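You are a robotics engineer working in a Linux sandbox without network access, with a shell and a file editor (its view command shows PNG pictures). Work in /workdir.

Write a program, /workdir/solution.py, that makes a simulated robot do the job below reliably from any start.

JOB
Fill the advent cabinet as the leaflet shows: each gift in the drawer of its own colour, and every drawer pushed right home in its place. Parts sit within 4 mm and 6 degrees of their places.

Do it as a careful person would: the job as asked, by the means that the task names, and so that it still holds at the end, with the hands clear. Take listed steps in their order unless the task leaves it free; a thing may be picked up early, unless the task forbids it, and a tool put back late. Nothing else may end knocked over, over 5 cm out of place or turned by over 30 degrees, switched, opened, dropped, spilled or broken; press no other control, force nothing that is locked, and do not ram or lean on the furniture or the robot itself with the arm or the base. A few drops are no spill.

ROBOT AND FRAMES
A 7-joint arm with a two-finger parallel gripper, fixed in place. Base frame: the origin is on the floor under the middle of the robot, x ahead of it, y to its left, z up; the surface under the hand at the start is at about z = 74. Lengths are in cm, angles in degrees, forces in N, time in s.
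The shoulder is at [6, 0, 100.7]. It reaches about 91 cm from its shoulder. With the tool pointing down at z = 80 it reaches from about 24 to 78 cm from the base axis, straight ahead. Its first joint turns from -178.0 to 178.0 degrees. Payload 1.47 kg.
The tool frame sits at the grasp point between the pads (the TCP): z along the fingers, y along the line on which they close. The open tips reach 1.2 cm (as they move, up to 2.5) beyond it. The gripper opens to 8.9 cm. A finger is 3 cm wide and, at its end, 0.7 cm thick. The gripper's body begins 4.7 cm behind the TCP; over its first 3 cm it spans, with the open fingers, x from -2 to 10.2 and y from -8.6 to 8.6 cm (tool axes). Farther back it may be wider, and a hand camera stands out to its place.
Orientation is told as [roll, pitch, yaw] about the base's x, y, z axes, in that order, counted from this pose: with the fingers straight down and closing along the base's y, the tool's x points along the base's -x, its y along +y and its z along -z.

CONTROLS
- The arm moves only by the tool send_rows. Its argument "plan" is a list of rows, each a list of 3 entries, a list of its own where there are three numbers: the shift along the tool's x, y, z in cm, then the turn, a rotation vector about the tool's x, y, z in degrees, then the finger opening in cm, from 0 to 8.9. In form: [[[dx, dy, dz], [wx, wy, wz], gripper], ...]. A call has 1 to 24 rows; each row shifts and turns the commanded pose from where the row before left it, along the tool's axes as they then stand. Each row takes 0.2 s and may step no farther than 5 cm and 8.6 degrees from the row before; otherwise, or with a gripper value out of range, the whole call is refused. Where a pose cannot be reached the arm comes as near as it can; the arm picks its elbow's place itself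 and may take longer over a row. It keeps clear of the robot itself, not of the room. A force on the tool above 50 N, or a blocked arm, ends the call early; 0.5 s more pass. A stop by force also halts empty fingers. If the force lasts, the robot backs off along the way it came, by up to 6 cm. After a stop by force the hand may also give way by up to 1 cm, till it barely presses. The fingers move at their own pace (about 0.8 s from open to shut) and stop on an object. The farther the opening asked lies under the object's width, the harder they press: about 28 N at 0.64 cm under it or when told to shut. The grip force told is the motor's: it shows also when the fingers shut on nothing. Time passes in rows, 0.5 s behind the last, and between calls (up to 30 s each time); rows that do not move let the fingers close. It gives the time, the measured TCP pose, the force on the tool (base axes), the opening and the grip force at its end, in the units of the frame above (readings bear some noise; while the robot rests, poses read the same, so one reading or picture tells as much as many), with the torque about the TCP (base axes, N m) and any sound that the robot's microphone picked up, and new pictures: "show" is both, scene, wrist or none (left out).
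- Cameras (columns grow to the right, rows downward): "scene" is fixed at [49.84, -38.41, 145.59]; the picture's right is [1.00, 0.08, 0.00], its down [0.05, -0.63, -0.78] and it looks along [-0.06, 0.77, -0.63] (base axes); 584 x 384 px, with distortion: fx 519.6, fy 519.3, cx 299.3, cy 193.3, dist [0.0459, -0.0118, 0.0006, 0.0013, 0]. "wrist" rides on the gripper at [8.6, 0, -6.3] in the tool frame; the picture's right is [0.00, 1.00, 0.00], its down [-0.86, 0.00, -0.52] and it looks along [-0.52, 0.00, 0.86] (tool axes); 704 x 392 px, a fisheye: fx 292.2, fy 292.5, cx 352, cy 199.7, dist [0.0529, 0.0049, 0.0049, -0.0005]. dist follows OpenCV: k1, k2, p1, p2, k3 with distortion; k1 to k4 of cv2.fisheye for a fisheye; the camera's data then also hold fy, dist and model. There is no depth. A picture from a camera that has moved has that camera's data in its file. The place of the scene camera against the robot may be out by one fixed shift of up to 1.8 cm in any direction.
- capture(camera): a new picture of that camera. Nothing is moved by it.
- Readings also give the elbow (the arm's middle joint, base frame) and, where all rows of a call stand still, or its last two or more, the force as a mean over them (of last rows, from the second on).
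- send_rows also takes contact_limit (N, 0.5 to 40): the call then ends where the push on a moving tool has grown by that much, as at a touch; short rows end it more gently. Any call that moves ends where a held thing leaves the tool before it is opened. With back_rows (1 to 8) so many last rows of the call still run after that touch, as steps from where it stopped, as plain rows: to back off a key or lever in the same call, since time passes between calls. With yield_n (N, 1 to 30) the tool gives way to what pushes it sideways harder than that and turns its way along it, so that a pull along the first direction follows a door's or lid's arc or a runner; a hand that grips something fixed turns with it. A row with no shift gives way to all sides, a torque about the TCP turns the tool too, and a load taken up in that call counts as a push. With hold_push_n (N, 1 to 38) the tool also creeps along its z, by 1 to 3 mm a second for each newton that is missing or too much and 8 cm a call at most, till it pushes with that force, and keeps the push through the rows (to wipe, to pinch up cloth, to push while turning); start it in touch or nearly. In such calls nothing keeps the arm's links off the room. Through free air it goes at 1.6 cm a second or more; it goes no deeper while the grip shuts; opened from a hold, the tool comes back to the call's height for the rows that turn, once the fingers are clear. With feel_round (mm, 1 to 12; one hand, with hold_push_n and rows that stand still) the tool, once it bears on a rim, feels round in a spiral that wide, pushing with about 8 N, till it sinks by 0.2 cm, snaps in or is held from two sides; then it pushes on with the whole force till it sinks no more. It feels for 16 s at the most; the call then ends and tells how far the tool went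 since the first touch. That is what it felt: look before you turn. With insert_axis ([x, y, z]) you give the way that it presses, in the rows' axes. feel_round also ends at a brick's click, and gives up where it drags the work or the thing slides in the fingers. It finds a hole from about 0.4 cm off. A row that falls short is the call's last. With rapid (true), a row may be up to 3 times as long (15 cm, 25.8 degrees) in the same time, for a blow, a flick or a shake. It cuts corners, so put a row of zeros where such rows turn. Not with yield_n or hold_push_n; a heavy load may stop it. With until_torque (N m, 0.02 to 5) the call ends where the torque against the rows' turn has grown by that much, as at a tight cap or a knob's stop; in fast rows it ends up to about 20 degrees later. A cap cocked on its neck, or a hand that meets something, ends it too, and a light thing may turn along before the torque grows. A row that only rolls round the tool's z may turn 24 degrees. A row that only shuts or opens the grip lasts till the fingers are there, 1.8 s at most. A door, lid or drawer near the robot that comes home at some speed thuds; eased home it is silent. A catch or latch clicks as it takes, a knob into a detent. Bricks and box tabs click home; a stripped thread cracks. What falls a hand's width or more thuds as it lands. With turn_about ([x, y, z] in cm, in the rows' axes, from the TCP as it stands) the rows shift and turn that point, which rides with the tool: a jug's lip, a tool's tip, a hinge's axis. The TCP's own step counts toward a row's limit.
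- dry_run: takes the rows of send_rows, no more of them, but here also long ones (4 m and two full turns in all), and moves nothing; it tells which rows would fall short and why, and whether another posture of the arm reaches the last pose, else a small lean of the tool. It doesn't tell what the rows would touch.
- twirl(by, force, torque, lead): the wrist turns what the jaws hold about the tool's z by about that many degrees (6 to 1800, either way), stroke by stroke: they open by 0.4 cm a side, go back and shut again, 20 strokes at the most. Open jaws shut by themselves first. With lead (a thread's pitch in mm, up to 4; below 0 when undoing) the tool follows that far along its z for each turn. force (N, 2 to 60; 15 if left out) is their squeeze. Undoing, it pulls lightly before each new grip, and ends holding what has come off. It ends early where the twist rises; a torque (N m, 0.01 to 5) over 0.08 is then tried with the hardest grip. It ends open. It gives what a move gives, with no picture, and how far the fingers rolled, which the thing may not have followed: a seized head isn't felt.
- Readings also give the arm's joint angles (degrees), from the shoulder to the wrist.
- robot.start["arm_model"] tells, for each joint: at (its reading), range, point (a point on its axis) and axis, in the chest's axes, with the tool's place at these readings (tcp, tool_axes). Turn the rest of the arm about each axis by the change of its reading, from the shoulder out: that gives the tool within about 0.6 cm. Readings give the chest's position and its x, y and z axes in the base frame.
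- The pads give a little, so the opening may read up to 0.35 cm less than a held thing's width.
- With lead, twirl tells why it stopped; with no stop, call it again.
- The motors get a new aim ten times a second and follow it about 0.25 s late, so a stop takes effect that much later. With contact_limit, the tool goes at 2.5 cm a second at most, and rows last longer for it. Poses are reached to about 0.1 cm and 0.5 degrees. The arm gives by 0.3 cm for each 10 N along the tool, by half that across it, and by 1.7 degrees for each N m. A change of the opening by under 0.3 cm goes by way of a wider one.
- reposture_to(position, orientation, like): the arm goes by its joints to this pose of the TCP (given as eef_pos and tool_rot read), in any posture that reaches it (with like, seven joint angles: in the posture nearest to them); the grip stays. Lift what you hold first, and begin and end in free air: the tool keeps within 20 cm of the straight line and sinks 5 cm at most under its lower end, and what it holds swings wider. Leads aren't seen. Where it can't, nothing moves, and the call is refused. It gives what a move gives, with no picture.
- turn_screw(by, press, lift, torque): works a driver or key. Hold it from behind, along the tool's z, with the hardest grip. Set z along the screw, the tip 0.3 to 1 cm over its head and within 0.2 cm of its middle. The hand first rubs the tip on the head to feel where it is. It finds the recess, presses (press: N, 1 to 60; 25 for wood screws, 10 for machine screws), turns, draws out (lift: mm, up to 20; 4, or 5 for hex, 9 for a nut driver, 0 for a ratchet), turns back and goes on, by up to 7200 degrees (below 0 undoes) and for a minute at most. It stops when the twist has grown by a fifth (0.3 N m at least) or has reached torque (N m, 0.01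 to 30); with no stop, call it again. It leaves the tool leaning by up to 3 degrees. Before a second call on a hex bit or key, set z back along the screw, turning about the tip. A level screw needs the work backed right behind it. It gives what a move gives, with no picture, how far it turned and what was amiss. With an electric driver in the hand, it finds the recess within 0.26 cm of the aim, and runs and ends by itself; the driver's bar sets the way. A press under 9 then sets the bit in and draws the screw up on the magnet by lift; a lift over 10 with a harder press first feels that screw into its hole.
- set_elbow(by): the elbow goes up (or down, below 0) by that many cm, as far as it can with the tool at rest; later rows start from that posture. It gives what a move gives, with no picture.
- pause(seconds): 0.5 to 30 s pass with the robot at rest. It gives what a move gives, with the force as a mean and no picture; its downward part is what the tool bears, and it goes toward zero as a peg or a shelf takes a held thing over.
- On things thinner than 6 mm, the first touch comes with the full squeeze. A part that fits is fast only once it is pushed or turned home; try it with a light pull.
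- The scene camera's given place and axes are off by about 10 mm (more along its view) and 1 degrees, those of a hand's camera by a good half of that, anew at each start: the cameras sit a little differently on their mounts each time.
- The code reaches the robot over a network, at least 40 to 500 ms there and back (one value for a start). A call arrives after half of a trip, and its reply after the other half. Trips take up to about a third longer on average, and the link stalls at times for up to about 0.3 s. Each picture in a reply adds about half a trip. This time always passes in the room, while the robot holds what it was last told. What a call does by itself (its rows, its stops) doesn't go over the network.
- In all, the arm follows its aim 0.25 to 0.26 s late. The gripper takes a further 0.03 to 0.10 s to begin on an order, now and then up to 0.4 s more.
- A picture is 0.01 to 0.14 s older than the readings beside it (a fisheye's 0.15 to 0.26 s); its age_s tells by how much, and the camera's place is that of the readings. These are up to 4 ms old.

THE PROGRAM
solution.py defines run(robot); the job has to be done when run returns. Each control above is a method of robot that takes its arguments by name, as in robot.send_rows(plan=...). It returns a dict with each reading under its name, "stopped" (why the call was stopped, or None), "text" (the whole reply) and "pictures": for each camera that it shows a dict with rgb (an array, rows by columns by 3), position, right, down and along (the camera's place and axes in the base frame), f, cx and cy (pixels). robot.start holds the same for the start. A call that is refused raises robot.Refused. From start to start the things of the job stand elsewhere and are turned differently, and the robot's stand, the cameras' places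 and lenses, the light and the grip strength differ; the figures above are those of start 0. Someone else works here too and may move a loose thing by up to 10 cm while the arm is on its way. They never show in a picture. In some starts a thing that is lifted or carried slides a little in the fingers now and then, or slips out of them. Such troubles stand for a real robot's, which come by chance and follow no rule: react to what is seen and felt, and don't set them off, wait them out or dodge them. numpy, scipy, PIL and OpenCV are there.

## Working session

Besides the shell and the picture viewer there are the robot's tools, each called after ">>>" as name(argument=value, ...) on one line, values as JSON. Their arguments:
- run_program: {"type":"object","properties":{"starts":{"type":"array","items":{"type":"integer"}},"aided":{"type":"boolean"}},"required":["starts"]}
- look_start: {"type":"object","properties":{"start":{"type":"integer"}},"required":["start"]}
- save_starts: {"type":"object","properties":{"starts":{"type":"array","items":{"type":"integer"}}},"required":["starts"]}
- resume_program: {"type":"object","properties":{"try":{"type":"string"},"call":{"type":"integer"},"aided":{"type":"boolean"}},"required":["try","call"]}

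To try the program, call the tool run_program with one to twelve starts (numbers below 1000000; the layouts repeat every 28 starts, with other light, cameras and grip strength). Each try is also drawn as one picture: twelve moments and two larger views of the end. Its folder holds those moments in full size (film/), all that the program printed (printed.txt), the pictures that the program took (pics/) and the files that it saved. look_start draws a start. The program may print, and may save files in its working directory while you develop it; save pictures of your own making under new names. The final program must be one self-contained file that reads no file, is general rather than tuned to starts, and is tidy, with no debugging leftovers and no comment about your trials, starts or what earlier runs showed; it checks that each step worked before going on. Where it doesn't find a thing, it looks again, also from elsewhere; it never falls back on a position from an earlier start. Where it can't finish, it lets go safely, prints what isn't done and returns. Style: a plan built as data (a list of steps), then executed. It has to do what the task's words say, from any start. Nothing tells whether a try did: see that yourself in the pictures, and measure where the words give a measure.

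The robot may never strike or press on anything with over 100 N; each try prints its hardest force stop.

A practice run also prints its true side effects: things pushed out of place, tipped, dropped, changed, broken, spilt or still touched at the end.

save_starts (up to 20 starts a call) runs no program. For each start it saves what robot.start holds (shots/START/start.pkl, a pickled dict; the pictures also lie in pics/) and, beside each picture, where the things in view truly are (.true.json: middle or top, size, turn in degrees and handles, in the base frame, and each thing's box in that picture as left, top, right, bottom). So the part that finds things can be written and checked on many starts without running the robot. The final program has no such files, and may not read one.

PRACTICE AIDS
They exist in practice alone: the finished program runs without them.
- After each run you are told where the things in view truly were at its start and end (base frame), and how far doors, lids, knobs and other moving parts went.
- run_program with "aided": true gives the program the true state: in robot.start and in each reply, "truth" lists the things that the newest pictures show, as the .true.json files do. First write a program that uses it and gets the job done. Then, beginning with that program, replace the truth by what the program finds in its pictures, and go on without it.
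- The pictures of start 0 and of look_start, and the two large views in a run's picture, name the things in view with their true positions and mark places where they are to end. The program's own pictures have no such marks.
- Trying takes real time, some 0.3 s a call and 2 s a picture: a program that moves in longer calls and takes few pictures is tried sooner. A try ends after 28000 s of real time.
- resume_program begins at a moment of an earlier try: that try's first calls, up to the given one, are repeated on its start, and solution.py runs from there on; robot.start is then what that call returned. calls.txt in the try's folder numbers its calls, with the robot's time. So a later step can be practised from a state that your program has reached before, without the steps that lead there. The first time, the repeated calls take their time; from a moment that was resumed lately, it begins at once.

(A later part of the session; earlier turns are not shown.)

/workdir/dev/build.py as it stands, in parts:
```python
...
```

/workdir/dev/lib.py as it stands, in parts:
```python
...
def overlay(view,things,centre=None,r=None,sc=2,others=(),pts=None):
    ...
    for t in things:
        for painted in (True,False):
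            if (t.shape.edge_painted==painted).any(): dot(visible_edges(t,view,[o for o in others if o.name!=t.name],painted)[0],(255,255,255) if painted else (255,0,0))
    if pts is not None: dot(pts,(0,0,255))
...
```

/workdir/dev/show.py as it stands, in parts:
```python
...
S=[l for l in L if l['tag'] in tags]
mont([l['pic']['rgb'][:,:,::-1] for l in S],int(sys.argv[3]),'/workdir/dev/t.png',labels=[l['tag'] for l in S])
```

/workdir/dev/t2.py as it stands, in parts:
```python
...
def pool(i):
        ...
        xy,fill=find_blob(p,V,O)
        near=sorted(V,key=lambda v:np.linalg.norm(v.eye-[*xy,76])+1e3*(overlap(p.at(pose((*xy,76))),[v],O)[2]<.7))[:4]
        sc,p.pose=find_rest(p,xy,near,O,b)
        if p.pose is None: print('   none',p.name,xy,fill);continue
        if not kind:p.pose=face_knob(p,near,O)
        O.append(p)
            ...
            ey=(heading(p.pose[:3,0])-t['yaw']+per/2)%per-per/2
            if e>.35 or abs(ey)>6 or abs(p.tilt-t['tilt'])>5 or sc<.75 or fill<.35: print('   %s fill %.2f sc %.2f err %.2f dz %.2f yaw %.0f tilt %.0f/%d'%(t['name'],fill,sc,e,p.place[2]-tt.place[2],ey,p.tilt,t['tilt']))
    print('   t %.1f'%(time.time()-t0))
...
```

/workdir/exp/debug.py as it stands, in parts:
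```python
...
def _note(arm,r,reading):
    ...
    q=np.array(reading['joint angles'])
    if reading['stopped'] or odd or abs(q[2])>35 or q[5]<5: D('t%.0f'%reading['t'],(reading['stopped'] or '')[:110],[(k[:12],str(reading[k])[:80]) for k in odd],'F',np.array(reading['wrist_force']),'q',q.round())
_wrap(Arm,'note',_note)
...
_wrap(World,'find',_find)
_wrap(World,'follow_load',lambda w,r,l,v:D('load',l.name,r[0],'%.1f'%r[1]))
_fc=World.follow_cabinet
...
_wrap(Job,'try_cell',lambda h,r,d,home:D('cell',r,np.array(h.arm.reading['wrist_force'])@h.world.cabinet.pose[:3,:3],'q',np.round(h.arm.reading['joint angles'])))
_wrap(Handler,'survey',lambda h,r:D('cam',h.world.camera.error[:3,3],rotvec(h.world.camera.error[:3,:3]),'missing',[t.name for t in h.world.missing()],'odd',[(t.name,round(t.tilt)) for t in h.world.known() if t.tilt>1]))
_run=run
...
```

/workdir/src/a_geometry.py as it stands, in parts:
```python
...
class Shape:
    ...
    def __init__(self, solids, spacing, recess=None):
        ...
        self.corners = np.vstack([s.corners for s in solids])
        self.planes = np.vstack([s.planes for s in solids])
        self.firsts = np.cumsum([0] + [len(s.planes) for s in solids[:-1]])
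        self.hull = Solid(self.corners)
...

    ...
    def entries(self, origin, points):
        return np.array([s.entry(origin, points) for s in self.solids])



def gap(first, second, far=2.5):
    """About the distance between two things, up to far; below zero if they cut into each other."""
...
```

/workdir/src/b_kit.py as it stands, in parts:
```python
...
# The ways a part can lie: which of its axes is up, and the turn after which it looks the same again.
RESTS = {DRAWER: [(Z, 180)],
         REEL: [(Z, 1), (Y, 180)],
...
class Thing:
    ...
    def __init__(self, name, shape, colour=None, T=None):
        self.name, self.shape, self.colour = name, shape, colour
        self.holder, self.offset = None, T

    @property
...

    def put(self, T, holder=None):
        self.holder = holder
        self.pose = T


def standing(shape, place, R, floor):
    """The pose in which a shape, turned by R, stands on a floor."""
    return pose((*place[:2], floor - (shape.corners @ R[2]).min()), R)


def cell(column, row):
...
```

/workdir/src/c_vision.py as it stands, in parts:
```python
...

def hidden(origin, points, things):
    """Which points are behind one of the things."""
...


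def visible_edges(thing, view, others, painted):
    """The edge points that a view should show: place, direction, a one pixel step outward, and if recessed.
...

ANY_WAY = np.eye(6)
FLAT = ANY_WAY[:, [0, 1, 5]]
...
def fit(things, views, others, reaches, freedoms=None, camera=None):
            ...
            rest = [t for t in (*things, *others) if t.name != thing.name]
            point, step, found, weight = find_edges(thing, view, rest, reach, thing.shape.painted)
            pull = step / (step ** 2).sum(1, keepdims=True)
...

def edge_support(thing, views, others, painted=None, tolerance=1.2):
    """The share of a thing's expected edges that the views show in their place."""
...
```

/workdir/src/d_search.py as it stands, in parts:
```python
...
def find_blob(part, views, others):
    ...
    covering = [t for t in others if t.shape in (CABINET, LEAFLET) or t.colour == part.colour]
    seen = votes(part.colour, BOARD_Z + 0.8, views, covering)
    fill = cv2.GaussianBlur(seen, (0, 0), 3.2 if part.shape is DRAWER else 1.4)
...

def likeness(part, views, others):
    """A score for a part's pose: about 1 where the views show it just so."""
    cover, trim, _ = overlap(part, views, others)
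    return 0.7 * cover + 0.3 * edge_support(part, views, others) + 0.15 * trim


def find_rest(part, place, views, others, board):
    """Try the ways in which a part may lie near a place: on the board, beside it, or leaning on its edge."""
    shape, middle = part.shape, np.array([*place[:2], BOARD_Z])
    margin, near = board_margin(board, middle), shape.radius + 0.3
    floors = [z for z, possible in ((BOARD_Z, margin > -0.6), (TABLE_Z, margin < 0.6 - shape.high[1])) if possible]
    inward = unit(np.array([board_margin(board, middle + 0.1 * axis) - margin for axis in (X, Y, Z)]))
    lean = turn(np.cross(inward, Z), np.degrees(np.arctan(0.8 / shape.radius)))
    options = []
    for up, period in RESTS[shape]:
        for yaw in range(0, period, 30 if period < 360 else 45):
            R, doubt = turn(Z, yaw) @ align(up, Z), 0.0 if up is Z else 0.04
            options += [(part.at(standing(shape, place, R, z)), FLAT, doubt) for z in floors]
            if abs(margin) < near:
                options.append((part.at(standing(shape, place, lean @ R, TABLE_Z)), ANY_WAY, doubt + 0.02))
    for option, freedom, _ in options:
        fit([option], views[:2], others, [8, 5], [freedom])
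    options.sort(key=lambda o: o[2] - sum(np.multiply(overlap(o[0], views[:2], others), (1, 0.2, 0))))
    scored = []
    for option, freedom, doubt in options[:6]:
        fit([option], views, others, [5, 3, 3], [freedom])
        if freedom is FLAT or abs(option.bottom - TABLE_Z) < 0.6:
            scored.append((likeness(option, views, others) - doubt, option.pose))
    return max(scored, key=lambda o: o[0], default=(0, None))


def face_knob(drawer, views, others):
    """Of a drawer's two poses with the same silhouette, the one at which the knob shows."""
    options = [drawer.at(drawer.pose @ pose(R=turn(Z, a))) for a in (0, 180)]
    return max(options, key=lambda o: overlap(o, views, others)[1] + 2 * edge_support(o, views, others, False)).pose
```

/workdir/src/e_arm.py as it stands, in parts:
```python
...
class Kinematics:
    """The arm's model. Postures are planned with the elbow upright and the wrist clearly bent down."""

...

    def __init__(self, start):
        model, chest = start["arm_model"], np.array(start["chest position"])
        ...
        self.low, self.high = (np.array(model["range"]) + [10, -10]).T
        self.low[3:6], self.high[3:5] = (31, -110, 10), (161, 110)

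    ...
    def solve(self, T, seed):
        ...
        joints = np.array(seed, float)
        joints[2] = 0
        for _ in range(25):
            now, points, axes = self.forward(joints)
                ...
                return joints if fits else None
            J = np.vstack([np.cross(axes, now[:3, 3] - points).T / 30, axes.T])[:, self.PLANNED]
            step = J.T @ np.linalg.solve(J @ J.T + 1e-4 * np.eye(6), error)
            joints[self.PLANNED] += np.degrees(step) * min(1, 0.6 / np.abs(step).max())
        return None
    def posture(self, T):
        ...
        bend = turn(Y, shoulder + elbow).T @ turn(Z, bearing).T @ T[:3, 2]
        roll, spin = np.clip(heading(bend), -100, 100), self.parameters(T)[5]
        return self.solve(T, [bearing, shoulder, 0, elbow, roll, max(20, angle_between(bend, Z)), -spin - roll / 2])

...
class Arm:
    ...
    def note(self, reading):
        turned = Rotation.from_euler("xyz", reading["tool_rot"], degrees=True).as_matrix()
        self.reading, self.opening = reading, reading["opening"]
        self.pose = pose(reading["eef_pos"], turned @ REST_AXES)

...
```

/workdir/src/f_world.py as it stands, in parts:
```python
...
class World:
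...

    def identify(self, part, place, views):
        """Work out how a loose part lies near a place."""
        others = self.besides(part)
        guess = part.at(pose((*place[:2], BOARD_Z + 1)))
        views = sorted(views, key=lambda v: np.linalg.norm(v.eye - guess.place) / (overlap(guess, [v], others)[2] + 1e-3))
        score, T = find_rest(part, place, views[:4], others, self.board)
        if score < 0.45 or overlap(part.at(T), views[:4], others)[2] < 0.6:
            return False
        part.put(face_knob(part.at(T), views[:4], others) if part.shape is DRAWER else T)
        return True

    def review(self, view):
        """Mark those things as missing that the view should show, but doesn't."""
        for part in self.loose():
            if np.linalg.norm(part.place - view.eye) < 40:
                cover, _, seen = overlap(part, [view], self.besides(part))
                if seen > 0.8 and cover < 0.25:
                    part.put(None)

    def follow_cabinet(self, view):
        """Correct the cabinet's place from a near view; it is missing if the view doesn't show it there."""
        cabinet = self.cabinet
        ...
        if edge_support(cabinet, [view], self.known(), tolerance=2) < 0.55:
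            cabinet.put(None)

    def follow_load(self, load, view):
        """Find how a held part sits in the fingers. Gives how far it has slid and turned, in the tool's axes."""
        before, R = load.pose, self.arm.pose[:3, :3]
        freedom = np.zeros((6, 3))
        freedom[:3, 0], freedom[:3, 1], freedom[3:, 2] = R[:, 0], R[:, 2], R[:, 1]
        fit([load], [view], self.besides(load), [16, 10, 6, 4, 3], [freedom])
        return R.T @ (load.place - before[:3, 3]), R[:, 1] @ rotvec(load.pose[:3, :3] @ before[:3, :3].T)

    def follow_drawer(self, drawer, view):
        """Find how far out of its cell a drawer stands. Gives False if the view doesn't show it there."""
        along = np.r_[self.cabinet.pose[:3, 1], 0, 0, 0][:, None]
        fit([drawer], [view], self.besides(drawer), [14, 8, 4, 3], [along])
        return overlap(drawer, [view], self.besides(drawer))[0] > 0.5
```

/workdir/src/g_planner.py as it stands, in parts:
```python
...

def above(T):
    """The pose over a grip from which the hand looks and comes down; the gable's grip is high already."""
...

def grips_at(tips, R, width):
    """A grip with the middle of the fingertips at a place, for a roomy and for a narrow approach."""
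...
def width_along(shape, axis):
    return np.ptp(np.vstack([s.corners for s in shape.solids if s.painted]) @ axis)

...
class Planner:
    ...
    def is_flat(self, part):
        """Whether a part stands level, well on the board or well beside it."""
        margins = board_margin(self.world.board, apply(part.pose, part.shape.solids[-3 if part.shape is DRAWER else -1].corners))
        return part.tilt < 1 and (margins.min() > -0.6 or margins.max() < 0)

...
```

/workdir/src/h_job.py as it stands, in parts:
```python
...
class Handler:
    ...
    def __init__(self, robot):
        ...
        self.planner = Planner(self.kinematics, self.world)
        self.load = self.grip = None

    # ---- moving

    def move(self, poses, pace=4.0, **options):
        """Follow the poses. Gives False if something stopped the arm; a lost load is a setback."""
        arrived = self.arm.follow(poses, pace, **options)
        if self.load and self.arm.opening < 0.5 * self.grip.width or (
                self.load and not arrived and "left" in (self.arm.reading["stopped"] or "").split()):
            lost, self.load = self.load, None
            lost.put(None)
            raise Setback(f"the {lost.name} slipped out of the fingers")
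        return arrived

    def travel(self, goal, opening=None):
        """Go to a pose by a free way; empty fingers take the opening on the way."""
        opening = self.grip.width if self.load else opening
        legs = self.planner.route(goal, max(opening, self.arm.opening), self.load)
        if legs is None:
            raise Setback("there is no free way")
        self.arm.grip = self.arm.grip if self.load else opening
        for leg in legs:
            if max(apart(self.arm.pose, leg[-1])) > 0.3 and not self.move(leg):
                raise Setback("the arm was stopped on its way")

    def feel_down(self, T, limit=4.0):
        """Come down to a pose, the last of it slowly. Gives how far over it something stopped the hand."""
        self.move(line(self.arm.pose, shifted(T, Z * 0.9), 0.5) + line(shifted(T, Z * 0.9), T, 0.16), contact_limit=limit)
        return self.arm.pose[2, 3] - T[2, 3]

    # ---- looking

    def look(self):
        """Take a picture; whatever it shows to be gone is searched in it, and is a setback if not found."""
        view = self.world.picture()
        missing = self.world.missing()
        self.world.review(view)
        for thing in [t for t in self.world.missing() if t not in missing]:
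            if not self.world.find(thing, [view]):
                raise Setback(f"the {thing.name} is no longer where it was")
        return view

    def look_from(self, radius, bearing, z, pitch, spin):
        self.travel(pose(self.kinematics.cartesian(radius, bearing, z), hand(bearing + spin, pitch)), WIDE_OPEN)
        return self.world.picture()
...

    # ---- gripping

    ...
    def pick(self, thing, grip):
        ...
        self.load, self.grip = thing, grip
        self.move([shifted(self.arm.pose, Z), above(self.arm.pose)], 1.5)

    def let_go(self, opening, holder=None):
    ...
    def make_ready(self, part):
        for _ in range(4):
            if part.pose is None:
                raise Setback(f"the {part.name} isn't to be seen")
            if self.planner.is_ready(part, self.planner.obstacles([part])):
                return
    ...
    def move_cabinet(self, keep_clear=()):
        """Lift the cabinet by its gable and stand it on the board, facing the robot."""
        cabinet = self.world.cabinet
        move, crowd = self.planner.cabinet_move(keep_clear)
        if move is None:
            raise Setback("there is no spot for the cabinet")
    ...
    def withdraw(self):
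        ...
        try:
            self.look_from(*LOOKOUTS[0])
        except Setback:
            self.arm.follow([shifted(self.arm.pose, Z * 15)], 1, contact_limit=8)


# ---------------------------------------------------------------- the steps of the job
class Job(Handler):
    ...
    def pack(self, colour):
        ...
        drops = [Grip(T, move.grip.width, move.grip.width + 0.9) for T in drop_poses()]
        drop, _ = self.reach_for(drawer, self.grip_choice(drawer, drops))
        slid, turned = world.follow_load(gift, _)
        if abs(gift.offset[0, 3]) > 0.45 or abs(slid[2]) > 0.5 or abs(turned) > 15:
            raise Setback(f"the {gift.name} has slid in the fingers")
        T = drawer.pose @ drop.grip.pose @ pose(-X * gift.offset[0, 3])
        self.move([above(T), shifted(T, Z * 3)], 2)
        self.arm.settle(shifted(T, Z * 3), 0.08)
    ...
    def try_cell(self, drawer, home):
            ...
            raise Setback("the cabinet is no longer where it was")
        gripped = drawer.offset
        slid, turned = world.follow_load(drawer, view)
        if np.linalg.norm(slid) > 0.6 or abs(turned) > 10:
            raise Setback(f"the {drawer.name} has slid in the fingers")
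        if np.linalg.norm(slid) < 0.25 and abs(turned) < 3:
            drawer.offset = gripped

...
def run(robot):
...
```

```bash
cd /workdir && cat > dev/ed.py <<'E'
def edit(f,*pairs):
    p='/workdir/src/'+f if '/' not in f else f
    s=open(p).read()
    for a,b in zip(pairs[::2],pairs[1::2]):
        if isinstance(a,tuple):
            assert s.count(a[0])==1,(f,a[0],s.count(a[0]))
            i=s.index(a[0]);j=s.index(a[1],i+1) if a[1] else len(s);s=s[:i]+b+s[j:]
        else:
            assert s.count(a)==1,(f,a,s.count(a));s=s.replace(a,b)
    open(p,'w').write(s)
E
cd dev && python - <<'E'
from ed import edit
edit('b_kit.py',
'''RESTS = {DRAWER: [(Z, 180)],''','''RESTS = {DRAWER: [(Z, 180), (X, 180), (-Y, 180)],''',
'''        self.holder, self.offset = None, T
''','''        self.holder, self.offset, self.lost_at = None, T, None
''',
'''    def put(self, T, holder=None):
        self.holder = holder
        self.pose = T
''','''    def put(self, T, holder=None):
        self.holder = holder
        self.pose = T

    def lose(self):
        """Mark the thing as missing."""
        if self.pose is not None:
            self.lost_at = self.place
        self.put(None)
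''')
edit('e_arm.py',
('    """The arm\'s model. Postures','    def __init__(self, start)'),'''    """The arm's model. Its plain postures have the elbow about upright and the wrist untwisted."""

    AGILITY = np.array([1, 1, 0.3, 1, 1, 1, 1])

''',
'''        self.low[3:6], self.high[3:5] = (31, -110, 10), (161, 110)''','''        self.low[2:6], self.high[2:5] = (-45, 31, -140, -15), (45, 161, 140)''',
'''        joints[2] = 0
''','''        joints[2] /= 2
''',
''' / 30, axes.T])[:, self.PLANNED]
            step = J.T @ np.linalg.solve(J @ J.T + 1e-4 * np.eye(6), error)
            joints[self.PLANNED] += np.degrees''',''' / 30, axes.T]) * self.AGILITY
            step = self.AGILITY * (J.T @ np.linalg.solve(J @ J.T + 1e-4 * np.eye(6), error))
            joints += np.degrees''',
'''        roll, spin = np.clip(heading(bend), -100, 100), self.parameters(T)[5]
        return self.solve(T, [bearing, shoulder, 0, elbow, roll, max(20, angle_between(bend, Z)), -spin - roll / 2])''',
'''        flexion = angle_between(bend, Z)
        roll, spin = np.clip(heading(bend), -100, 100) * min(1, flexion / 25), self.parameters(T)[5]
        return self.solve(T, [bearing, shoulder, 0, elbow, roll, max(10, flexion), -spin - roll / 2])''',
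'''        self.reading, self.opening = reading, reading["opening"]
''','''        self.reading, self.opening, self.joints = reading, reading["opening"], np.array(reading["joint angles"])
''')
edit('c_vision.py',
('def visible_edges(','ANY_WAY = '),'''def visible_edges(thing, view, others, kind):
    """The edge points that a view should show: place, direction, a one pixel step outward, and if recessed.

    The kind is OUTLINE for the outline of what is painted, TRIM for that of the rest, or CREASES for the edges
    within what is painted. Of an unpainted thing all edges count, but of a recess only its outline.
    """
    shape, eye = thing.shape, view.eye
    origin = apply(inverse(thing.pose), eye)
    point, along, first, second = shape.edges.transpose(1, 0, 2)
    ray = point - origin
    facing = ((ray * first).sum(1) < 0).astype(int) + ((ray * second).sum(1) < 0)
    across = unit(np.cross(ray, along))
    across *= np.sign((across * (first + second)).sum(1) + 1e-9)[:, None]
    keep = (facing > 0) & (np.abs((unit(ray) * along).sum(1)) < 0.97) & ~(shape.edge_recessed & (facing == 2))
    if shape.painted:
        keep &= (shape.edge_painted == (kind != TRIM)) & ((facing == 1) | ((first * second).sum(1) < 0.5))
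    keep = np.flatnonzero(keep)
    keep = keep[shape.entries(origin, (point + 0.02 * (first + second))[keep]).min(0) > 0.997]
    if shape.painted:
        alike = [s.painted == (kind != TRIM) for s in shape.solids]
        outer = (facing[keep] == 1) & np.isinf(shape.entries(origin, (point + 0.04 * across)[keep])[alike].min(0))
        keep = keep[outer != (kind == CREASES)]
    point = apply(thing.pose, point)
    if len(keep):
        keep = keep[lookup(view.clear, view.project(point[keep])) > 0.9]
        keep = keep[~hidden(eye, point[keep], others)]
    step = across * np.linalg.norm(ray, axis=1, keepdims=True) / view.focal[0]
    R = thing.pose[:3, :3]
    return point[keep], along[keep] @ R.T, step[keep] @ R.T, shape.edge_recessed[keep]


def find_edges(thing, view, others, reach, kind=OUTLINE):
    """Search across the expected edges. Gives the points, their steps, the offsets found and their weights."""
    point, along, step, recessed = visible_edges(thing, view, others, kind)
    if not len(point):
        return point, step, np.zeros(0), np.zeros(0)
    pixel = view.project(point)
    across = view.project(point + step) - pixel
    beside = 1.5 * unit(view.project(point + 0.05 * along) - pixel)
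    offsets = np.arange(-reach - 2.5, reach + 2.6, 0.5)
    lines = pixel[:, None] + across[:, None] * offsets[:, None]
    lines = np.array([lines + k * beside[:, None] for k in (-1, 0, 1)])
    rgb = lookup(view.rgb, lines).mean(0)
    slope = np.linalg.norm(rgb[:, 2:] - rgb[:, :-2], axis=2)
    before, here, after = slope[:, 3:-5], slope[:, 4:-4], slope[:, 5:-3]
    grey = rgb.mean(2)
    weight = (here >= before) * (here > after) * np.clip(here / (grey[:, 5:-5] + 0.15) / 0.08 - 0.15, 0, 1)
    weight[recessed] *= (grey[:, 4:-6] > grey[:, 6:-4])[recessed]
    if thing.colour and kind == OUTLINE and not thing.is_packed:
        strength = lookup(view.paint(thing.colour), lines).mean(0) * np.ptp(rgb, axis=2)
        inside, outside = strength[:, :-10], strength[:, 10:]
        weight = weight * np.clip((inside - outside) / (inside + outside + 0.02), 0, 1) ** 2
    offsets = offsets[5:-5]
    rows = np.arange(len(point))
    best = (weight * here ** 0.3 * np.exp(-(offsets / reach) ** 2)).argmax(1)
    a, b, c = before[rows, best], here[rows, best], after[rows, best]
    found = offsets[best] + np.clip(0.25 * (c - a) / (2 * b - a - c + 1e-9), -0.5, 0.5)
    return point, step, found, weight[rows, best]


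''',
'''def hidden(origin''','''OUTLINE, TRIM, CREASES = "outline", "trim", "creases"


def hidden(origin''',
'find_edges(thing, view, rest, reach, thing.shape.painted)','find_edges(thing, view, rest, reach)',
('def edge_support(',None),'''def edges_shown(thing, views, others, kind, tolerance=1.2):
    """For each of a thing's expected edge points, how well the views show it in its place."""
    rest = [t for t in others if t.name != thing.name]
    found, weight = np.hstack([find_edges(thing, view, rest, 2.5, kind)[2:] for view in views])
    return np.sqrt(weight) * np.exp(-0.5 * (found / tolerance) ** 2)


def edge_support(thing, views, others, kind=OUTLINE, tolerance=1.2):
    """The share of a thing's expected edges that the views show in their place."""
    shown = edges_shown(thing, views, others, kind, tolerance)
    return shown.sum() / (len(shown) + 5)


# ---------------------------------------------------------------- comparing silhouettes with colours

DISC = np.array([(x, y, 0) for x in np.linspace(-1, 1, 23) for y in np.linspace(-1, 1, 23) if x * x + y * y <= 1])

Overlap = namedtuple("Overlap", "cover trim seen")


def silhouette(part, view, others, size=1.15):
    """Points on a disc over a part, as a view sees it: which meet the part, which its paint, and which count."""
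    shape, back = part.shape, inverse(part.pose)
    others = [t for t in others if t.name != part.name]
    points = part.place + size * shape.radius * DISC @ align(Z, unit(part.place - view.eye)).T
    entries = shape.entries(apply(back, view.eye), apply(back, points))
    hit = np.isfinite(entries.min(0))
    painted = hit & np.array([s.painted for s in shape.solids])[entries.argmin(0)]
    rays = points - view.eye
    free = lookup(view.clear, view.project(points)) > 0.9
    free &= ~hidden(view.eye, view.eye + rays * np.where(hit, entries.min(0), 1)[:, None], others)
    free &= painted | ~hidden(view.eye, view.eye + 1.5 * rays, [t for t in others if t.colour == part.colour])
    return points, hit, painted, free


def overlap(part, views, others):
    """Compare a part's expected silhouette with its colour in the views.

    Gives the overlap over the union, how well its knob, base or ribbon matches, and the number of views' worth seen.
    """
    common = union = trim = trim_area = seen = 0
    for view in views:
        points, hit, painted, free = silhouette(part, view, others)
        pixels = view.project(points)
        paint = lookup(view.paint(part.colour), pixels)
        weight = (30 / np.linalg.norm(part.place - view.eye)) ** 2
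        common += weight * (paint * painted)[free].sum()
        union += weight * np.maximum(paint * (painted | ~hit | (part.shape is not PARCEL)), painted)[free].sum()
        seen += (painted & free).sum() / max(1, painted.sum())
        trimmed = free & hit & ~painted
        if trimmed.any():
            match = lookup(view.paint(part.shape.solids[-1].finish), pixels) - paint
            trim, trim_area = trim + weight * match[trimmed].sum(), trim_area + weight * trimmed.sum()
    return Overlap(common / (union + 1), trim / (trim_area + 10), seen)


def centre_on_colour(part, views, others):
    """Shift a part over the table till its silhouette has the same middle as the patch of its colour."""
    for _ in range(3):
        shift, total = np.zeros(3), 0.1
        for view in views:
            points, _, painted, free = silhouette(part, view, others, 1.3)
            shown, expected = lookup(view.paint(part.colour), view.project(points)) * free, painted & free
            if shown.sum() > 5 and expected.sum() > 5:
                step, ray = shown @ points / shown.sum() - points[expected].mean(0), unit(part.place - view.eye)
                weight = expected.sum() * ray[2] ** 2 / np.linalg.norm(part.place - view.eye) ** 2
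                shift, total = shift + 100 * weight * (step - ray * step[2] / ray[2]), total + 100 * weight
        part.pose = shifted(part.pose, shift / total)


''')
edit('d_search.py',
'votes(part.colour, BOARD_Z + 0.8, views','votes(part.colour, BOARD_Z - 0.2 + part.shape.high[2], views',
('def likeness(',None),'''def likeness(part, views, others):
    """A score for a part's pose: about 1 where the views show it just so."""
    cover, trim, _ = overlap(part, views, others)
    return 0.7 * cover + 0.3 * edge_support(part, views, others) + 0.1 * trim


def ways_to_lie(part, place, board):
    """The poses in which a part may lie at a place: on the board, beside it, or leaning on its edge.

    Each comes with its freedom, and with a doubt that is the greater the rarer such a pose is.
    """
    shape, middle = part.shape, np.array([*place[:2], BOARD_Z])
    margin = board_margin(board, middle)
    floors = [z for z, possible in ((BOARD_Z, margin > -0.6), (TABLE_Z, margin < 0.6 - shape.high[0])) if possible]
    inward = unit(np.array([board_margin(board, middle + 0.1 * axis) - margin for axis in (X, Y, Z)]))
    lean = turn(np.cross(inward, Z), np.degrees(np.arctan(0.8 / shape.radius)))
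    for up, period in RESTS[shape]:
        for yaw in range(0, period, 30 if period < 360 else 45):
            R, doubt = turn(Z, yaw) @ align(up, Z), 0.0 if up is Z else 0.04
            for floor in floors:
                yield standing(shape, place, R, floor), FLAT, doubt
            if abs(margin) < shape.radius + 0.3:
                yield standing(shape, place, lean @ R, TABLE_Z), ANY_WAY, doubt + 0.02


def find_rest(part, place, views, others, board):
    """How a part lies near a place, and the score of that pose. The pose that it was known in has a head start."""
    guess = part.at(standing(part.shape, place, np.eye(3), BOARD_Z - 0.2))
    centre_on_colour(guess, views[:2], others)
    reach = max(5, round(0.6 * views[0].focal[0] / np.linalg.norm(guess.place - views[0].eye)))
    options = [(part.at(T), freedom, doubt) for T, freedom, doubt in ways_to_lie(part, guess.place, board)]
    for option, freedom, _ in options:
        fit([option], views[:2], others, [reach, 5], [freedom])
    options = sorted(options, key=lambda o: o[2] - np.dot(overlap(o[0], views[:2], others), (1, 0.1, 0)))[:6]
    if part.pose is not None and np.linalg.norm(part.place - guess.place) < 1.5:
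        options.append((part.at(part.pose), FLAT if is_level(part) else ANY_WAY, -0.03))
    scored = []
    for option, freedom, doubt in options:
        fit([option], views, others, [6, 4, 3], [freedom])
        if freedom is FLAT or abs(option.bottom - TABLE_Z) < 0.6:
            scored.append((likeness(option, views, others) - doubt, option.pose))
    return max(scored, key=lambda o: o[0], default=(0, None))


def is_level(part):
    """Whether a part lies flat on one of its faces or, if it is round, on its side."""
    up = np.abs(part.pose[2, :3])
    return up.max() > 0.9998 or part.shape in (REEL, POT) and up[2] < 0.02


def orient_drawer(drawer, views, others, known):
    """Of a drawer's four poses with the same silhouette, the one whose knob and hollow the views show."""
    def score(option):
        creases = edges_shown(option, views, others, CREASES, 1.5)
        return (overlap(option, views, others).trim + 2 * edge_support(option, views, others, TRIM)
                + (creases - 0.4).sum() / (10 * len(views)) + 0.3 * (option.tilt < 45)
                + 0.4 * (known is not None and apart(option.pose, known)[1] < 20))

    return max((drawer.at(drawer.pose @ pose(R=R)) for R in (np.eye(3), turn(X, 180), turn(Y, 180), turn(Z, 180))),
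               key=score).pose


''')
edit('f_world.py',
('    def identify(','    def follow_cabinet'),'''    def identify(self, part, place, views):
        """Work out how a loose part lies near a place."""
        others = self.besides(part)
        guess = part.at(pose((*place[:2], BOARD_Z + 1)))
        views = sorted(views, key=lambda v: np.linalg.norm(v.eye - guess.place) / (overlap(guess, [v], others).seen + 1e-3))[:4]
        score, T = find_rest(part, place, views, others, self.board)
        if score < 0.4 or overlap(part.at(T), views, others).seen < 0.5:
            return False
        part.put(orient_drawer(part.at(T), views, others, part.pose) if part.shape is DRAWER else T)
        return True

    def review(self, view):
        """Search a view for the parts that it doesn't show as expected; those that aren't in it are missing."""
        for part in self.loose():
            if np.linalg.norm(part.place - view.eye) < 45:
                cover, _, seen = overlap(part, [view], self.besides(part))
                if seen > 0.8 and cover < (0.5 if part.shape is DRAWER else 0.25):
                    if not self.find(part, [view]) and cover < 0.15:
                        part.lose()

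''',
'cabinet.put(None)','cabinet.lose()',
('    def follow_load(','    def follow_drawer'),'''    def follow_load(self, load, view):
        """Find how a held part sits in the fingers. Gives how far it has slid, and by what angle it has turned."""
        before, closing = load.pose, self.arm.pose[:3, 1]
        ray = unit(load.place - view.eye)
        twists = [[*closing, 0, 0, 0], [*np.cross(closing, ray), 0, 0, 0]]
        if load.shape is DRAWER:
            twists += [[*ray, 0, 0, 0], [0, 0, 0, *closing]]
        fit([load], [view], self.besides(load), [16, 10], [np.transpose(twists[:2])])
        fit([load], [view], self.besides(load), [8, 5, 3, 3], [np.transpose(twists)])
        return np.linalg.norm(np.cross(load.place - before[:3, 3], closing)), apart(load.pose, before)[1]

''',
'self.besides(drawer))[0] > 0.5','self.besides(drawer)).cover > 0.5')
edit('lib.py'.join(['/workdir/dev/','']),
'''        for painted in (True,False):
            if (t.shape.edge_painted==painted).any(): dot(visible_edges(t,view,[o for o in others if o.name!=t.name],painted)[0],(255,255,255) if painted else (255,0,0))''',
'''        for kind,col in ((OUTLINE,(255,255,255)),(TRIM,(255,0,0)),(CREASES,(0,255,255)))[:3 if t.colour else 1]:
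            dot(visible_edges(t,view,[o for o in others if o.name!=t.name],kind)[0],col)''')
E
python t8.py
```

```text
154 purple drawer True [53.75 33.22 76.7 ] -15 0 true (array([53.83, 33.37, 76.7 ]), -15.0, 0) [0.82 0.65 1.  ] 0.9s
161 purple drawer True [53.9  33.62 76.7 ] -15 0 true (array([53.93, 33.77, 76.7 ]), -15.0, 0) [0.85 0.67 1.  ] 0.8s
117 orange drawer True [15.13 47.64 76.7 ] 29 0 true (array([15.16, 47.89, 76.7 ]), 29.0, 0) [0.92 0.69 1.  ] 1.0s
39 green drawer True [38.01 25.16 76.7 ] 127 0 true (array([37.98, 25.36, 76.7 ]), 127.0, 0) [0.91 0.75 1.  ] 0.6s
89 pink gift False [15.07 38.96 75.34] 48 32 true (array([15. , 39.1, 75.3]), 46.0, 26) [ 0.88 -0.    0.41] 0.4s
103 orange gift True [39.85 34.5  75.8 ] 51 0 true (array([39.7, 34.6, 75.8]), 50.0, 0) [0.86 0.43 1.  ] 0.5s
84 pink drawer True [43.5  17.19 76.7 ] 178 0 true (array([43.47, 17.4 , 76.7 ]), 178.0, 0) [0.87 0.32 1.  ] 0.9s
56 yellow drawer True [60.22 25.4  76.71] 92 14 true (array([60.2 , 25.68, 76.5 ]), 91.0, 14) [0.79 0.69 1.  ] 0.9s
```

View /workdir/dev/t.png

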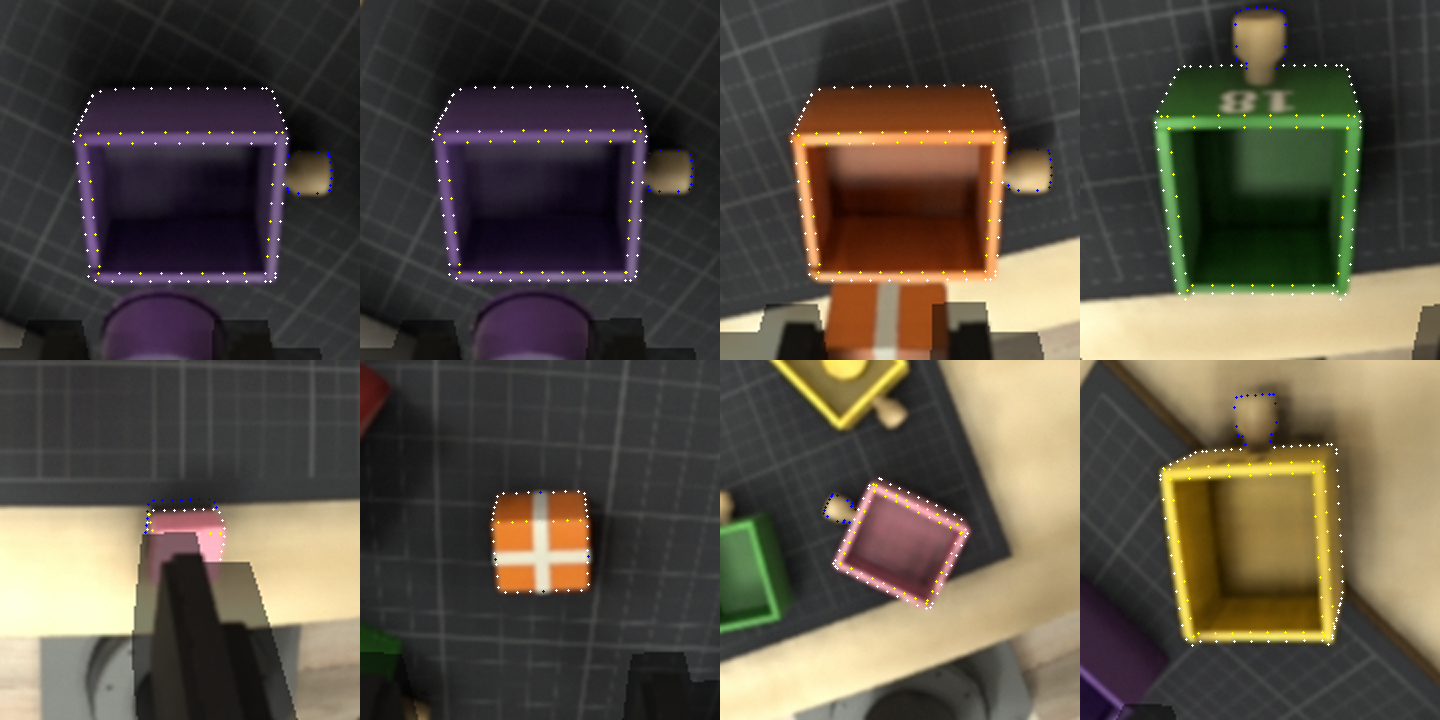

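```bash
cd /workdir/dev && python - <<'E'
from ed import edit
edit('g_planner.py',
('def above(T):','def grips_at'),'''def above(T, height=None):
    """The pose over a grip from which the hand looks and comes down; the gable's grip is high already."""
    height = height or (HOVER if T[2, 3] < BOARD_Z + 12 else HOVER - 2)
    back = Z - T[:3, 2]
    return shifted(T, back * height / back[2])


''',
'''        margins = board_margin(self.world.board, apply(part.pose, part.shape.solids[-3 if part.shape is DRAWER else -1].corners))
''','''        margins = board_margin(self.world.board, apply(part.pose, part.shape.painted_corners))
''',
'''np.ptp(np.vstack([s.corners for s in shape.solids if s.painted]) @ axis)''','np.ptp(shape.painted_corners @ axis)')
edit('a_geometry.py',
'''        self.planes = np.vstack([s.planes for s in solids])
''','''        self.painted_corners = np.array([c for s in solids if s.painted for c in s.corners])
        self.planes = np.vstack([s.planes for s in solids])
''','''for s in self.solids])



''','''for s in self.solids])


''')
edit('h_job.py',
('    def move(self, poses','    # ---- gripping'),'''    def move(self, poses, pace=4.0, **options):
        """Follow the poses. Gives False if something stopped the arm; a lost load is a setback."""
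        arrived = self.arm.follow(poses, pace, **options)
        if self.load and (self.arm.opening < 0.5 * self.grip.width or "left the tool" in (self.arm.reading["stopped"] or "")):
            lost, self.load = self.load, None
            lost.lose()
            raise Setback(f"the {lost.name} slipped out of the fingers")
        return arrived

    def travel(self, goal, opening=None):
        """Go to a pose by a free way; empty fingers take the opening on the way."""
        opening = self.grip.width if self.load else opening
        legs = self.planner.route(goal, max(opening, self.arm.opening), self.load)
        if legs is None:
            raise Setback("there is no free way")
        self.arm.grip = self.arm.grip if self.load else opening
        for leg in legs:
            if max(apart(self.arm.pose, leg[-1])) > 0.5 and not self.move(leg):
                raise Setback("the arm was stopped on its way")
        if not self.load:
            self.straighten()

    def straighten(self):
        """Bring elbow and wrist back to their plain posture where they have wandered off; higher up if need be."""
        arm, here = self.arm, self.arm.pose
        for T, worth_it in ((here, 30), (shifted(here, Z * max(0, 102 - here[2, 3])), 70)):
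            plain = self.kinematics.posture(T)
            if plain is None or plain[5] < 15 or np.abs(plain - arm.joints)[[2, 4]].max() < worth_it:
                break
            if T is not here:
                self.move([T])
            if all(self.planner.is_clear(self.kinematics.forward(joints)[0], arm.opening, self.planner.obstacles(), 1.5)
                   for joints in np.linspace(arm.joints, plain, 9)[1:-1]):
                arm.reposture(T, plain)
                break
        if apart(arm.pose, here)[0] > 1:
            self.move([here])

    def feel_down(self, T, limit=4.0):
        """Come down to a pose, the last of it slowly. Gives how far over it something stopped the hand."""
        self.move(line(self.arm.pose, above(T, 0.8), 0.5) + line(above(T, 0.8), T, 0.17), contact_limit=limit)
        return self.arm.pose[2, 3] - T[2, 3]

    # ---- looking

    def look(self):
        """Take a picture and bring the world up to date with it; a part that has gone from sight is a setback."""
        view = self.world.picture()
        missing = self.world.missing()
        self.world.review(view)
        for thing in self.world.missing():
            if thing not in missing:
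                raise Setback(f"the {thing.name} is no longer where it was")
            if thing.colour:
                self.world.find(thing, [view])
        return view

    def views_from(self, lookouts):
        """Pictures from those of the lookouts that the hand can get to."""
        for radius, bearing, z, pitch, spin in lookouts:
            goal = pose(self.kinematics.cartesian(radius, bearing, z), hand(bearing + spin, pitch))
            if self.planner.route(goal, WIDE_OPEN, self.load):
                self.travel(goal, WIDE_OPEN)
                yield self.world.picture()

    def survey(self):
        """Look over the whole table, learn the camera's place and find all things."""
        world = self.world
        views = list(self.views_from(LOOKOUTS))
        if not world.find(world.board, views):
            views += self.views_from(FURTHER_LOOKOUTS)
            if not world.find(world.board, views):
                raise Setback("the board isn't to be seen")
        world.calibrate([world.board], views, [10, 7, 4, 3])
        for thing in world.missing():
            world.find(thing, views)
        level = [d for d in world.drawers.values() if d.pose is not None and self.planner.is_flat(d)]
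        world.calibrate([world.board, *level], views, [4, 3, 3])
        if world.cabinet.pose is not None:
            fit([world.cabinet], views, world.known(), [4, 3, 3])
        self.search()

    def search(self):
        """Look for what is missing: first round the place where it was lost, then from all the lookouts."""
        world = self.world
        wanted = [t for t in world.missing() if t not in self.given_up]
        near = []
        for radius, bearing in [self.kinematics.polar(t.lost_at) for t in wanted if t.lost_at is not None][:2]:
            near += [(np.clip(radius - 8, 42, 66), bearing, 99, 25, 0), (np.clip(radius, 44, 68), bearing - 12, 102, 10, 40)]
        views = []
        for view in self.views_from(near + LOOKOUTS + FURTHER_LOOKOUTS if wanted else []):
            views.append(view)
            world.review(view)
            for thing in world.missing():
                if thing.colour or len(views) > 1:
                    any(world.find(thing, some) for some in (views, [view])[:len(views)])
            if set(world.missing()) <= self.given_up:
                return
        self.given_up.update(world.missing())

    def locate(self, thing):
        """Make sure that a thing's place is known, by a new search if need be."""
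        if thing.pose is None:
            self.given_up.discard(thing)
            self.search()
        if thing.pose is None:
            raise Setback(f"the {thing.name} isn't to be seen")

    def inspect(self, thing):
        """Look closely at the thing under the hand; at one that may lean, from two sides."""
        views = [self.look()]
        if thing is self.world.cabinet:
            self.world.follow_cabinet(views[0])
        else:
            if not is_level(thing) or abs(board_margin(self.world.board, thing.place)) < thing.shape.high[1] + 0.3:
                here = self.arm.pose
                for by in ((0, 5, 0), (0, -5, 0), (-4, 0, 0)):
                    aside = shifted(here @ pose(by), Z * 2)
                    if self.planner.route(aside, self.arm.opening, self.load):
                        self.travel(aside, self.arm.grip)
                        views.append(self.look())
                        break
            if not self.world.find(thing, views):
                thing.lose()
        if thing.pose is None:
            raise Setback(f"the {thing.name} is no longer where it was")
        return views[0]

''',
'''        self.load = self.grip = None
''','''        self.load = self.grip = None
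        self.given_up = set()
''',
'''        self.move([shifted(self.arm.pose, Z), above(self.arm.pose)], 1.5)
''','''        self.move([shifted(self.arm.pose, Z * 0.5), shifted(self.arm.pose, Z * 1.2), above(self.arm.pose)], 1.5)
''',
'''            if part.pose is None:
                raise Setback(f"the {part.name} isn't to be seen")
''','''            self.locate(part)
''',
'''        cabinet = self.world.cabinet
        move, crowd''','''        cabinet = self.world.cabinet
        self.locate(cabinet)
        move, crowd''',
'''        try:
            self.look_from(*LOOKOUTS[0])
        except Setback:
            self.arm.follow([shifted(self.arm.pose, Z * 15)], 1, contact_limit=8)
''','''        self.arm.follow([above(self.arm.pose, 15)], 0.5, contact_limit=8)
''',
'''        drop, _ = self.reach_for(drawer, self.grip_choice(drawer, drops))
        slid, turned = world.follow_load(gift, _)
        if abs(gift.offset[0, 3]) > 0.45 or abs(slid[2]) > 0.5 or abs(turned) > 15:
            raise Setback(f"the {gift.name} has slid in the fingers")
        T = drawer.pose @ drop.grip.pose @ pose(-X * gift.offset[0, 3])
''','''        drop, view = self.reach_for(drawer, self.grip_choice(drawer, drops))
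        if world.follow_load(gift, view)[0] > 0.33:
            raise Setback(f"the {gift.name} has slid in the fingers")
        T = drawer.pose @ drop.grip.pose @ pose(-gift.offset[:3, 3] * (0.7, 1, 0))
''',
'''        gripped = drawer.offset
        slid, turned = world.follow_load(drawer, view)
        if np.linalg.norm(slid) > 0.6 or abs(turned) > 10:
            raise Setback(f"the {drawer.name} has slid in the fingers")
        if np.linalg.norm(slid) < 0.25 and abs(turned) < 3:
            drawer.offset = gripped
''','''        slid, turned = world.follow_load(drawer, view)
        if slid > 0.7 or turned > 10:
            raise Setback(f"the {drawer.name} has slid in the fingers")
''',
'drawer.put(None)','drawer.lose()',
'''            if upset:
                job.regroup()
                upset = False
            else:
                print(step.text)
                step.action(job, *step.arguments)
''','''            if upset:
                job.regroup()
                upset = False
            if not is_done(step):
                print(step.text)
                step.action(job, *step.arguments)
''')
E
cat > ../exp/survey_only.py <<'E'
def make_plan(): return [Step("find the things", Job.survey, Job.is_surveyed, (), ())]
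E
cd .. && python - <<'E'
import sys;sys.path.insert(0,'dev')
from ed import edit
edit('/workdir/exp/debug.py',
"if reading['stopped'] or odd or abs(q[2])>35 or q[5]<5: D('t%.0f'%reading['t'],(reading['stopped'] or '')[:110],[(k[:12],str(reading[k])[:80]) for k in odd],'F',np.array(reading['wrist_force']),'q',q.round())",
"if reading['stopped'] or odd: D('t%.0f'%reading['t'],(reading['stopped'] or '').replace('the force on the tool changed by as much as was asked','touch').replace('stopped in ','').split(';')[0][:90],[(k[:12],str(reading[k])[:80]) for k in odd] or '','F',np.array(reading['wrist_force']),'q',q.round() if odd else '',traceback.extract_stack()[-6].name)\n    with open('calls.pkl','ab') as f: pickle.dump({k:v for k,v in reading.items() if k not in('pictures','text','arm_model')},f)",
"D('load',l.name,r[0],'%.1f'%r[1])","D('load',l.name,'%.2f %.1f'%r,l.offset[:3,3])",
"_wrap(Handler,'survey'","_wrap(Arm,'reposture',lambda a,r,T,q:D('reposture'))\ndef _dump(h,r): pickle.dump((_state(h.world),h.world.camera.error),open('survey.pkl','wb'))\n_wrap(Handler,'survey',_dump)\n_wrap(Handler,'survey'")
E
python dev/build.py exp/debug.py exp/survey_only.py && python -c "import solution"; cd dev; sed -i 's/overlap(p.at(pose((\*xy,76))),\[v\],O)\[2\]/overlap(p.at(pose((*xy,76))),[v],O).seen/; s/face_knob(p,near,O)/orient_drawer(p,near,O,None)/; s/or sc<.75 or fill<.35/or sc<.7 or fill<.3/' t2.py; (python t2.py 'SS[:6]' > a.txt 2>&1 & python t2.py 'SS[6:]' > b.txt 2>&1; wait); cat a.txt b.txt
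```

```text
0 cab 0.84 [-0.06  0.19  0.09] leaf 0.76 [68.1  37.66] -43 t 5.1
   pink ink cube fill 0.64 sc 0.68 err 0.30 dz 0.00 yaw 0 tilt 0/0
   t 32.1
1 cab 0.88 [-0.4   0.09  0.27] leaf 0.77 [ 72.02 -16.95] -92 t 4.5
   t 26.3
3 cab 0.87 [-0.22 -0.28  0.12] leaf 0.72 [65.99 37.01] -40 t 5.5
   blue drawer fill 0.82 sc 0.87 err 0.15 dz 0.00 yaw 180 tilt 0/0
   t 29.1
4 cab 0.84 [ 0.05 -0.13  0.03] leaf 0.82 [69.77 64.95] 0 t 5.1
   pink drawer fill 0.82 sc 0.81 err 0.16 dz -0.21 yaw 0 tilt 23/17
   green ink cube fill 0.69 sc 0.82 err 0.11 dz 0.10 yaw 0 tilt 33/28
   pink ink cube fill 0.63 sc 0.69 err 0.09 dz 0.00 yaw 0 tilt 0/0
   orange tiny parcel fill 0.28 sc 0.68 err 0.21 dz 0.01 yaw -0 tilt 0/0
   t 29.1
5 cab 0.80 [-0.04 -0.19  0.1 ] leaf 0.71 [76.09 32.55] -44 t 4.9
   t 22.8
6 cab 0.79 [-0.12 -0.09  0.17] leaf 0.63 [72.98 26.92] -38 t 3.2
   blue tiny parcel fill 0.36 sc 0.70 err 0.09 dz 0.01 yaw 1 tilt 0/0
   teal glitter pot fill 0.64 sc 0.80 err 0.16 dz 0.17 yaw -0 tilt 40/29
   t 17.1
7 cab 0.84 [-0.11 -0.17  0.13] leaf 0.71 [70.23 34.26] -43 t 4.6
   blue tiny parcel fill 0.40 sc 0.61 err 0.13 dz 0.01 yaw 0 tilt 0/0
   orange tiny parcel fill 0.32 sc 0.67 err 0.10 dz 0.01 yaw 1 tilt 0/0
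   t 31.0
8 cab 0.85 [-0.25 -0.27  0.1 ] leaf 0.61 [86.38 19.77] -43 t 4.5
   t 25.9
9 cab 0.87 [0.07 0.16 0.07] leaf 0.54 [92.12 10.82] -27 t 5.0
   t 32.7
10 cab 0.84 [ 0.05 -0.12  0.06] leaf 0.55 [86.56 21.01] -41 t 5.1
   green ink cube fill 0.51 sc 0.72 err 0.65 dz -0.00 yaw -4 tilt 90/90
   yellow glitter pot fill 0.68 sc 0.84 err 0.30 dz -0.40 yaw -0 tilt 0/30
   orange tiny parcel fill 0.39 sc 0.67 err 0.20 dz 0.01 yaw 0 tilt 0/0
   t 26.6
11 cab 0.82 [-0.24 -0.13  0.23] leaf 0.71 [74.   38.84] -46 t 5.0
   t 23.9
12 cab 0.87 [ 0.08 -0.02  0.18] leaf 0.63 [94.07  7.67] -35 t 3.1
   green ink cube fill 0.69 sc 0.78 err 0.13 dz 0.02 yaw 5 tilt 32/26
   blue tiny parcel fill 0.38 sc 0.67 err 0.05 dz 0.01 yaw -1 tilt 0/0
   t 18.4
```

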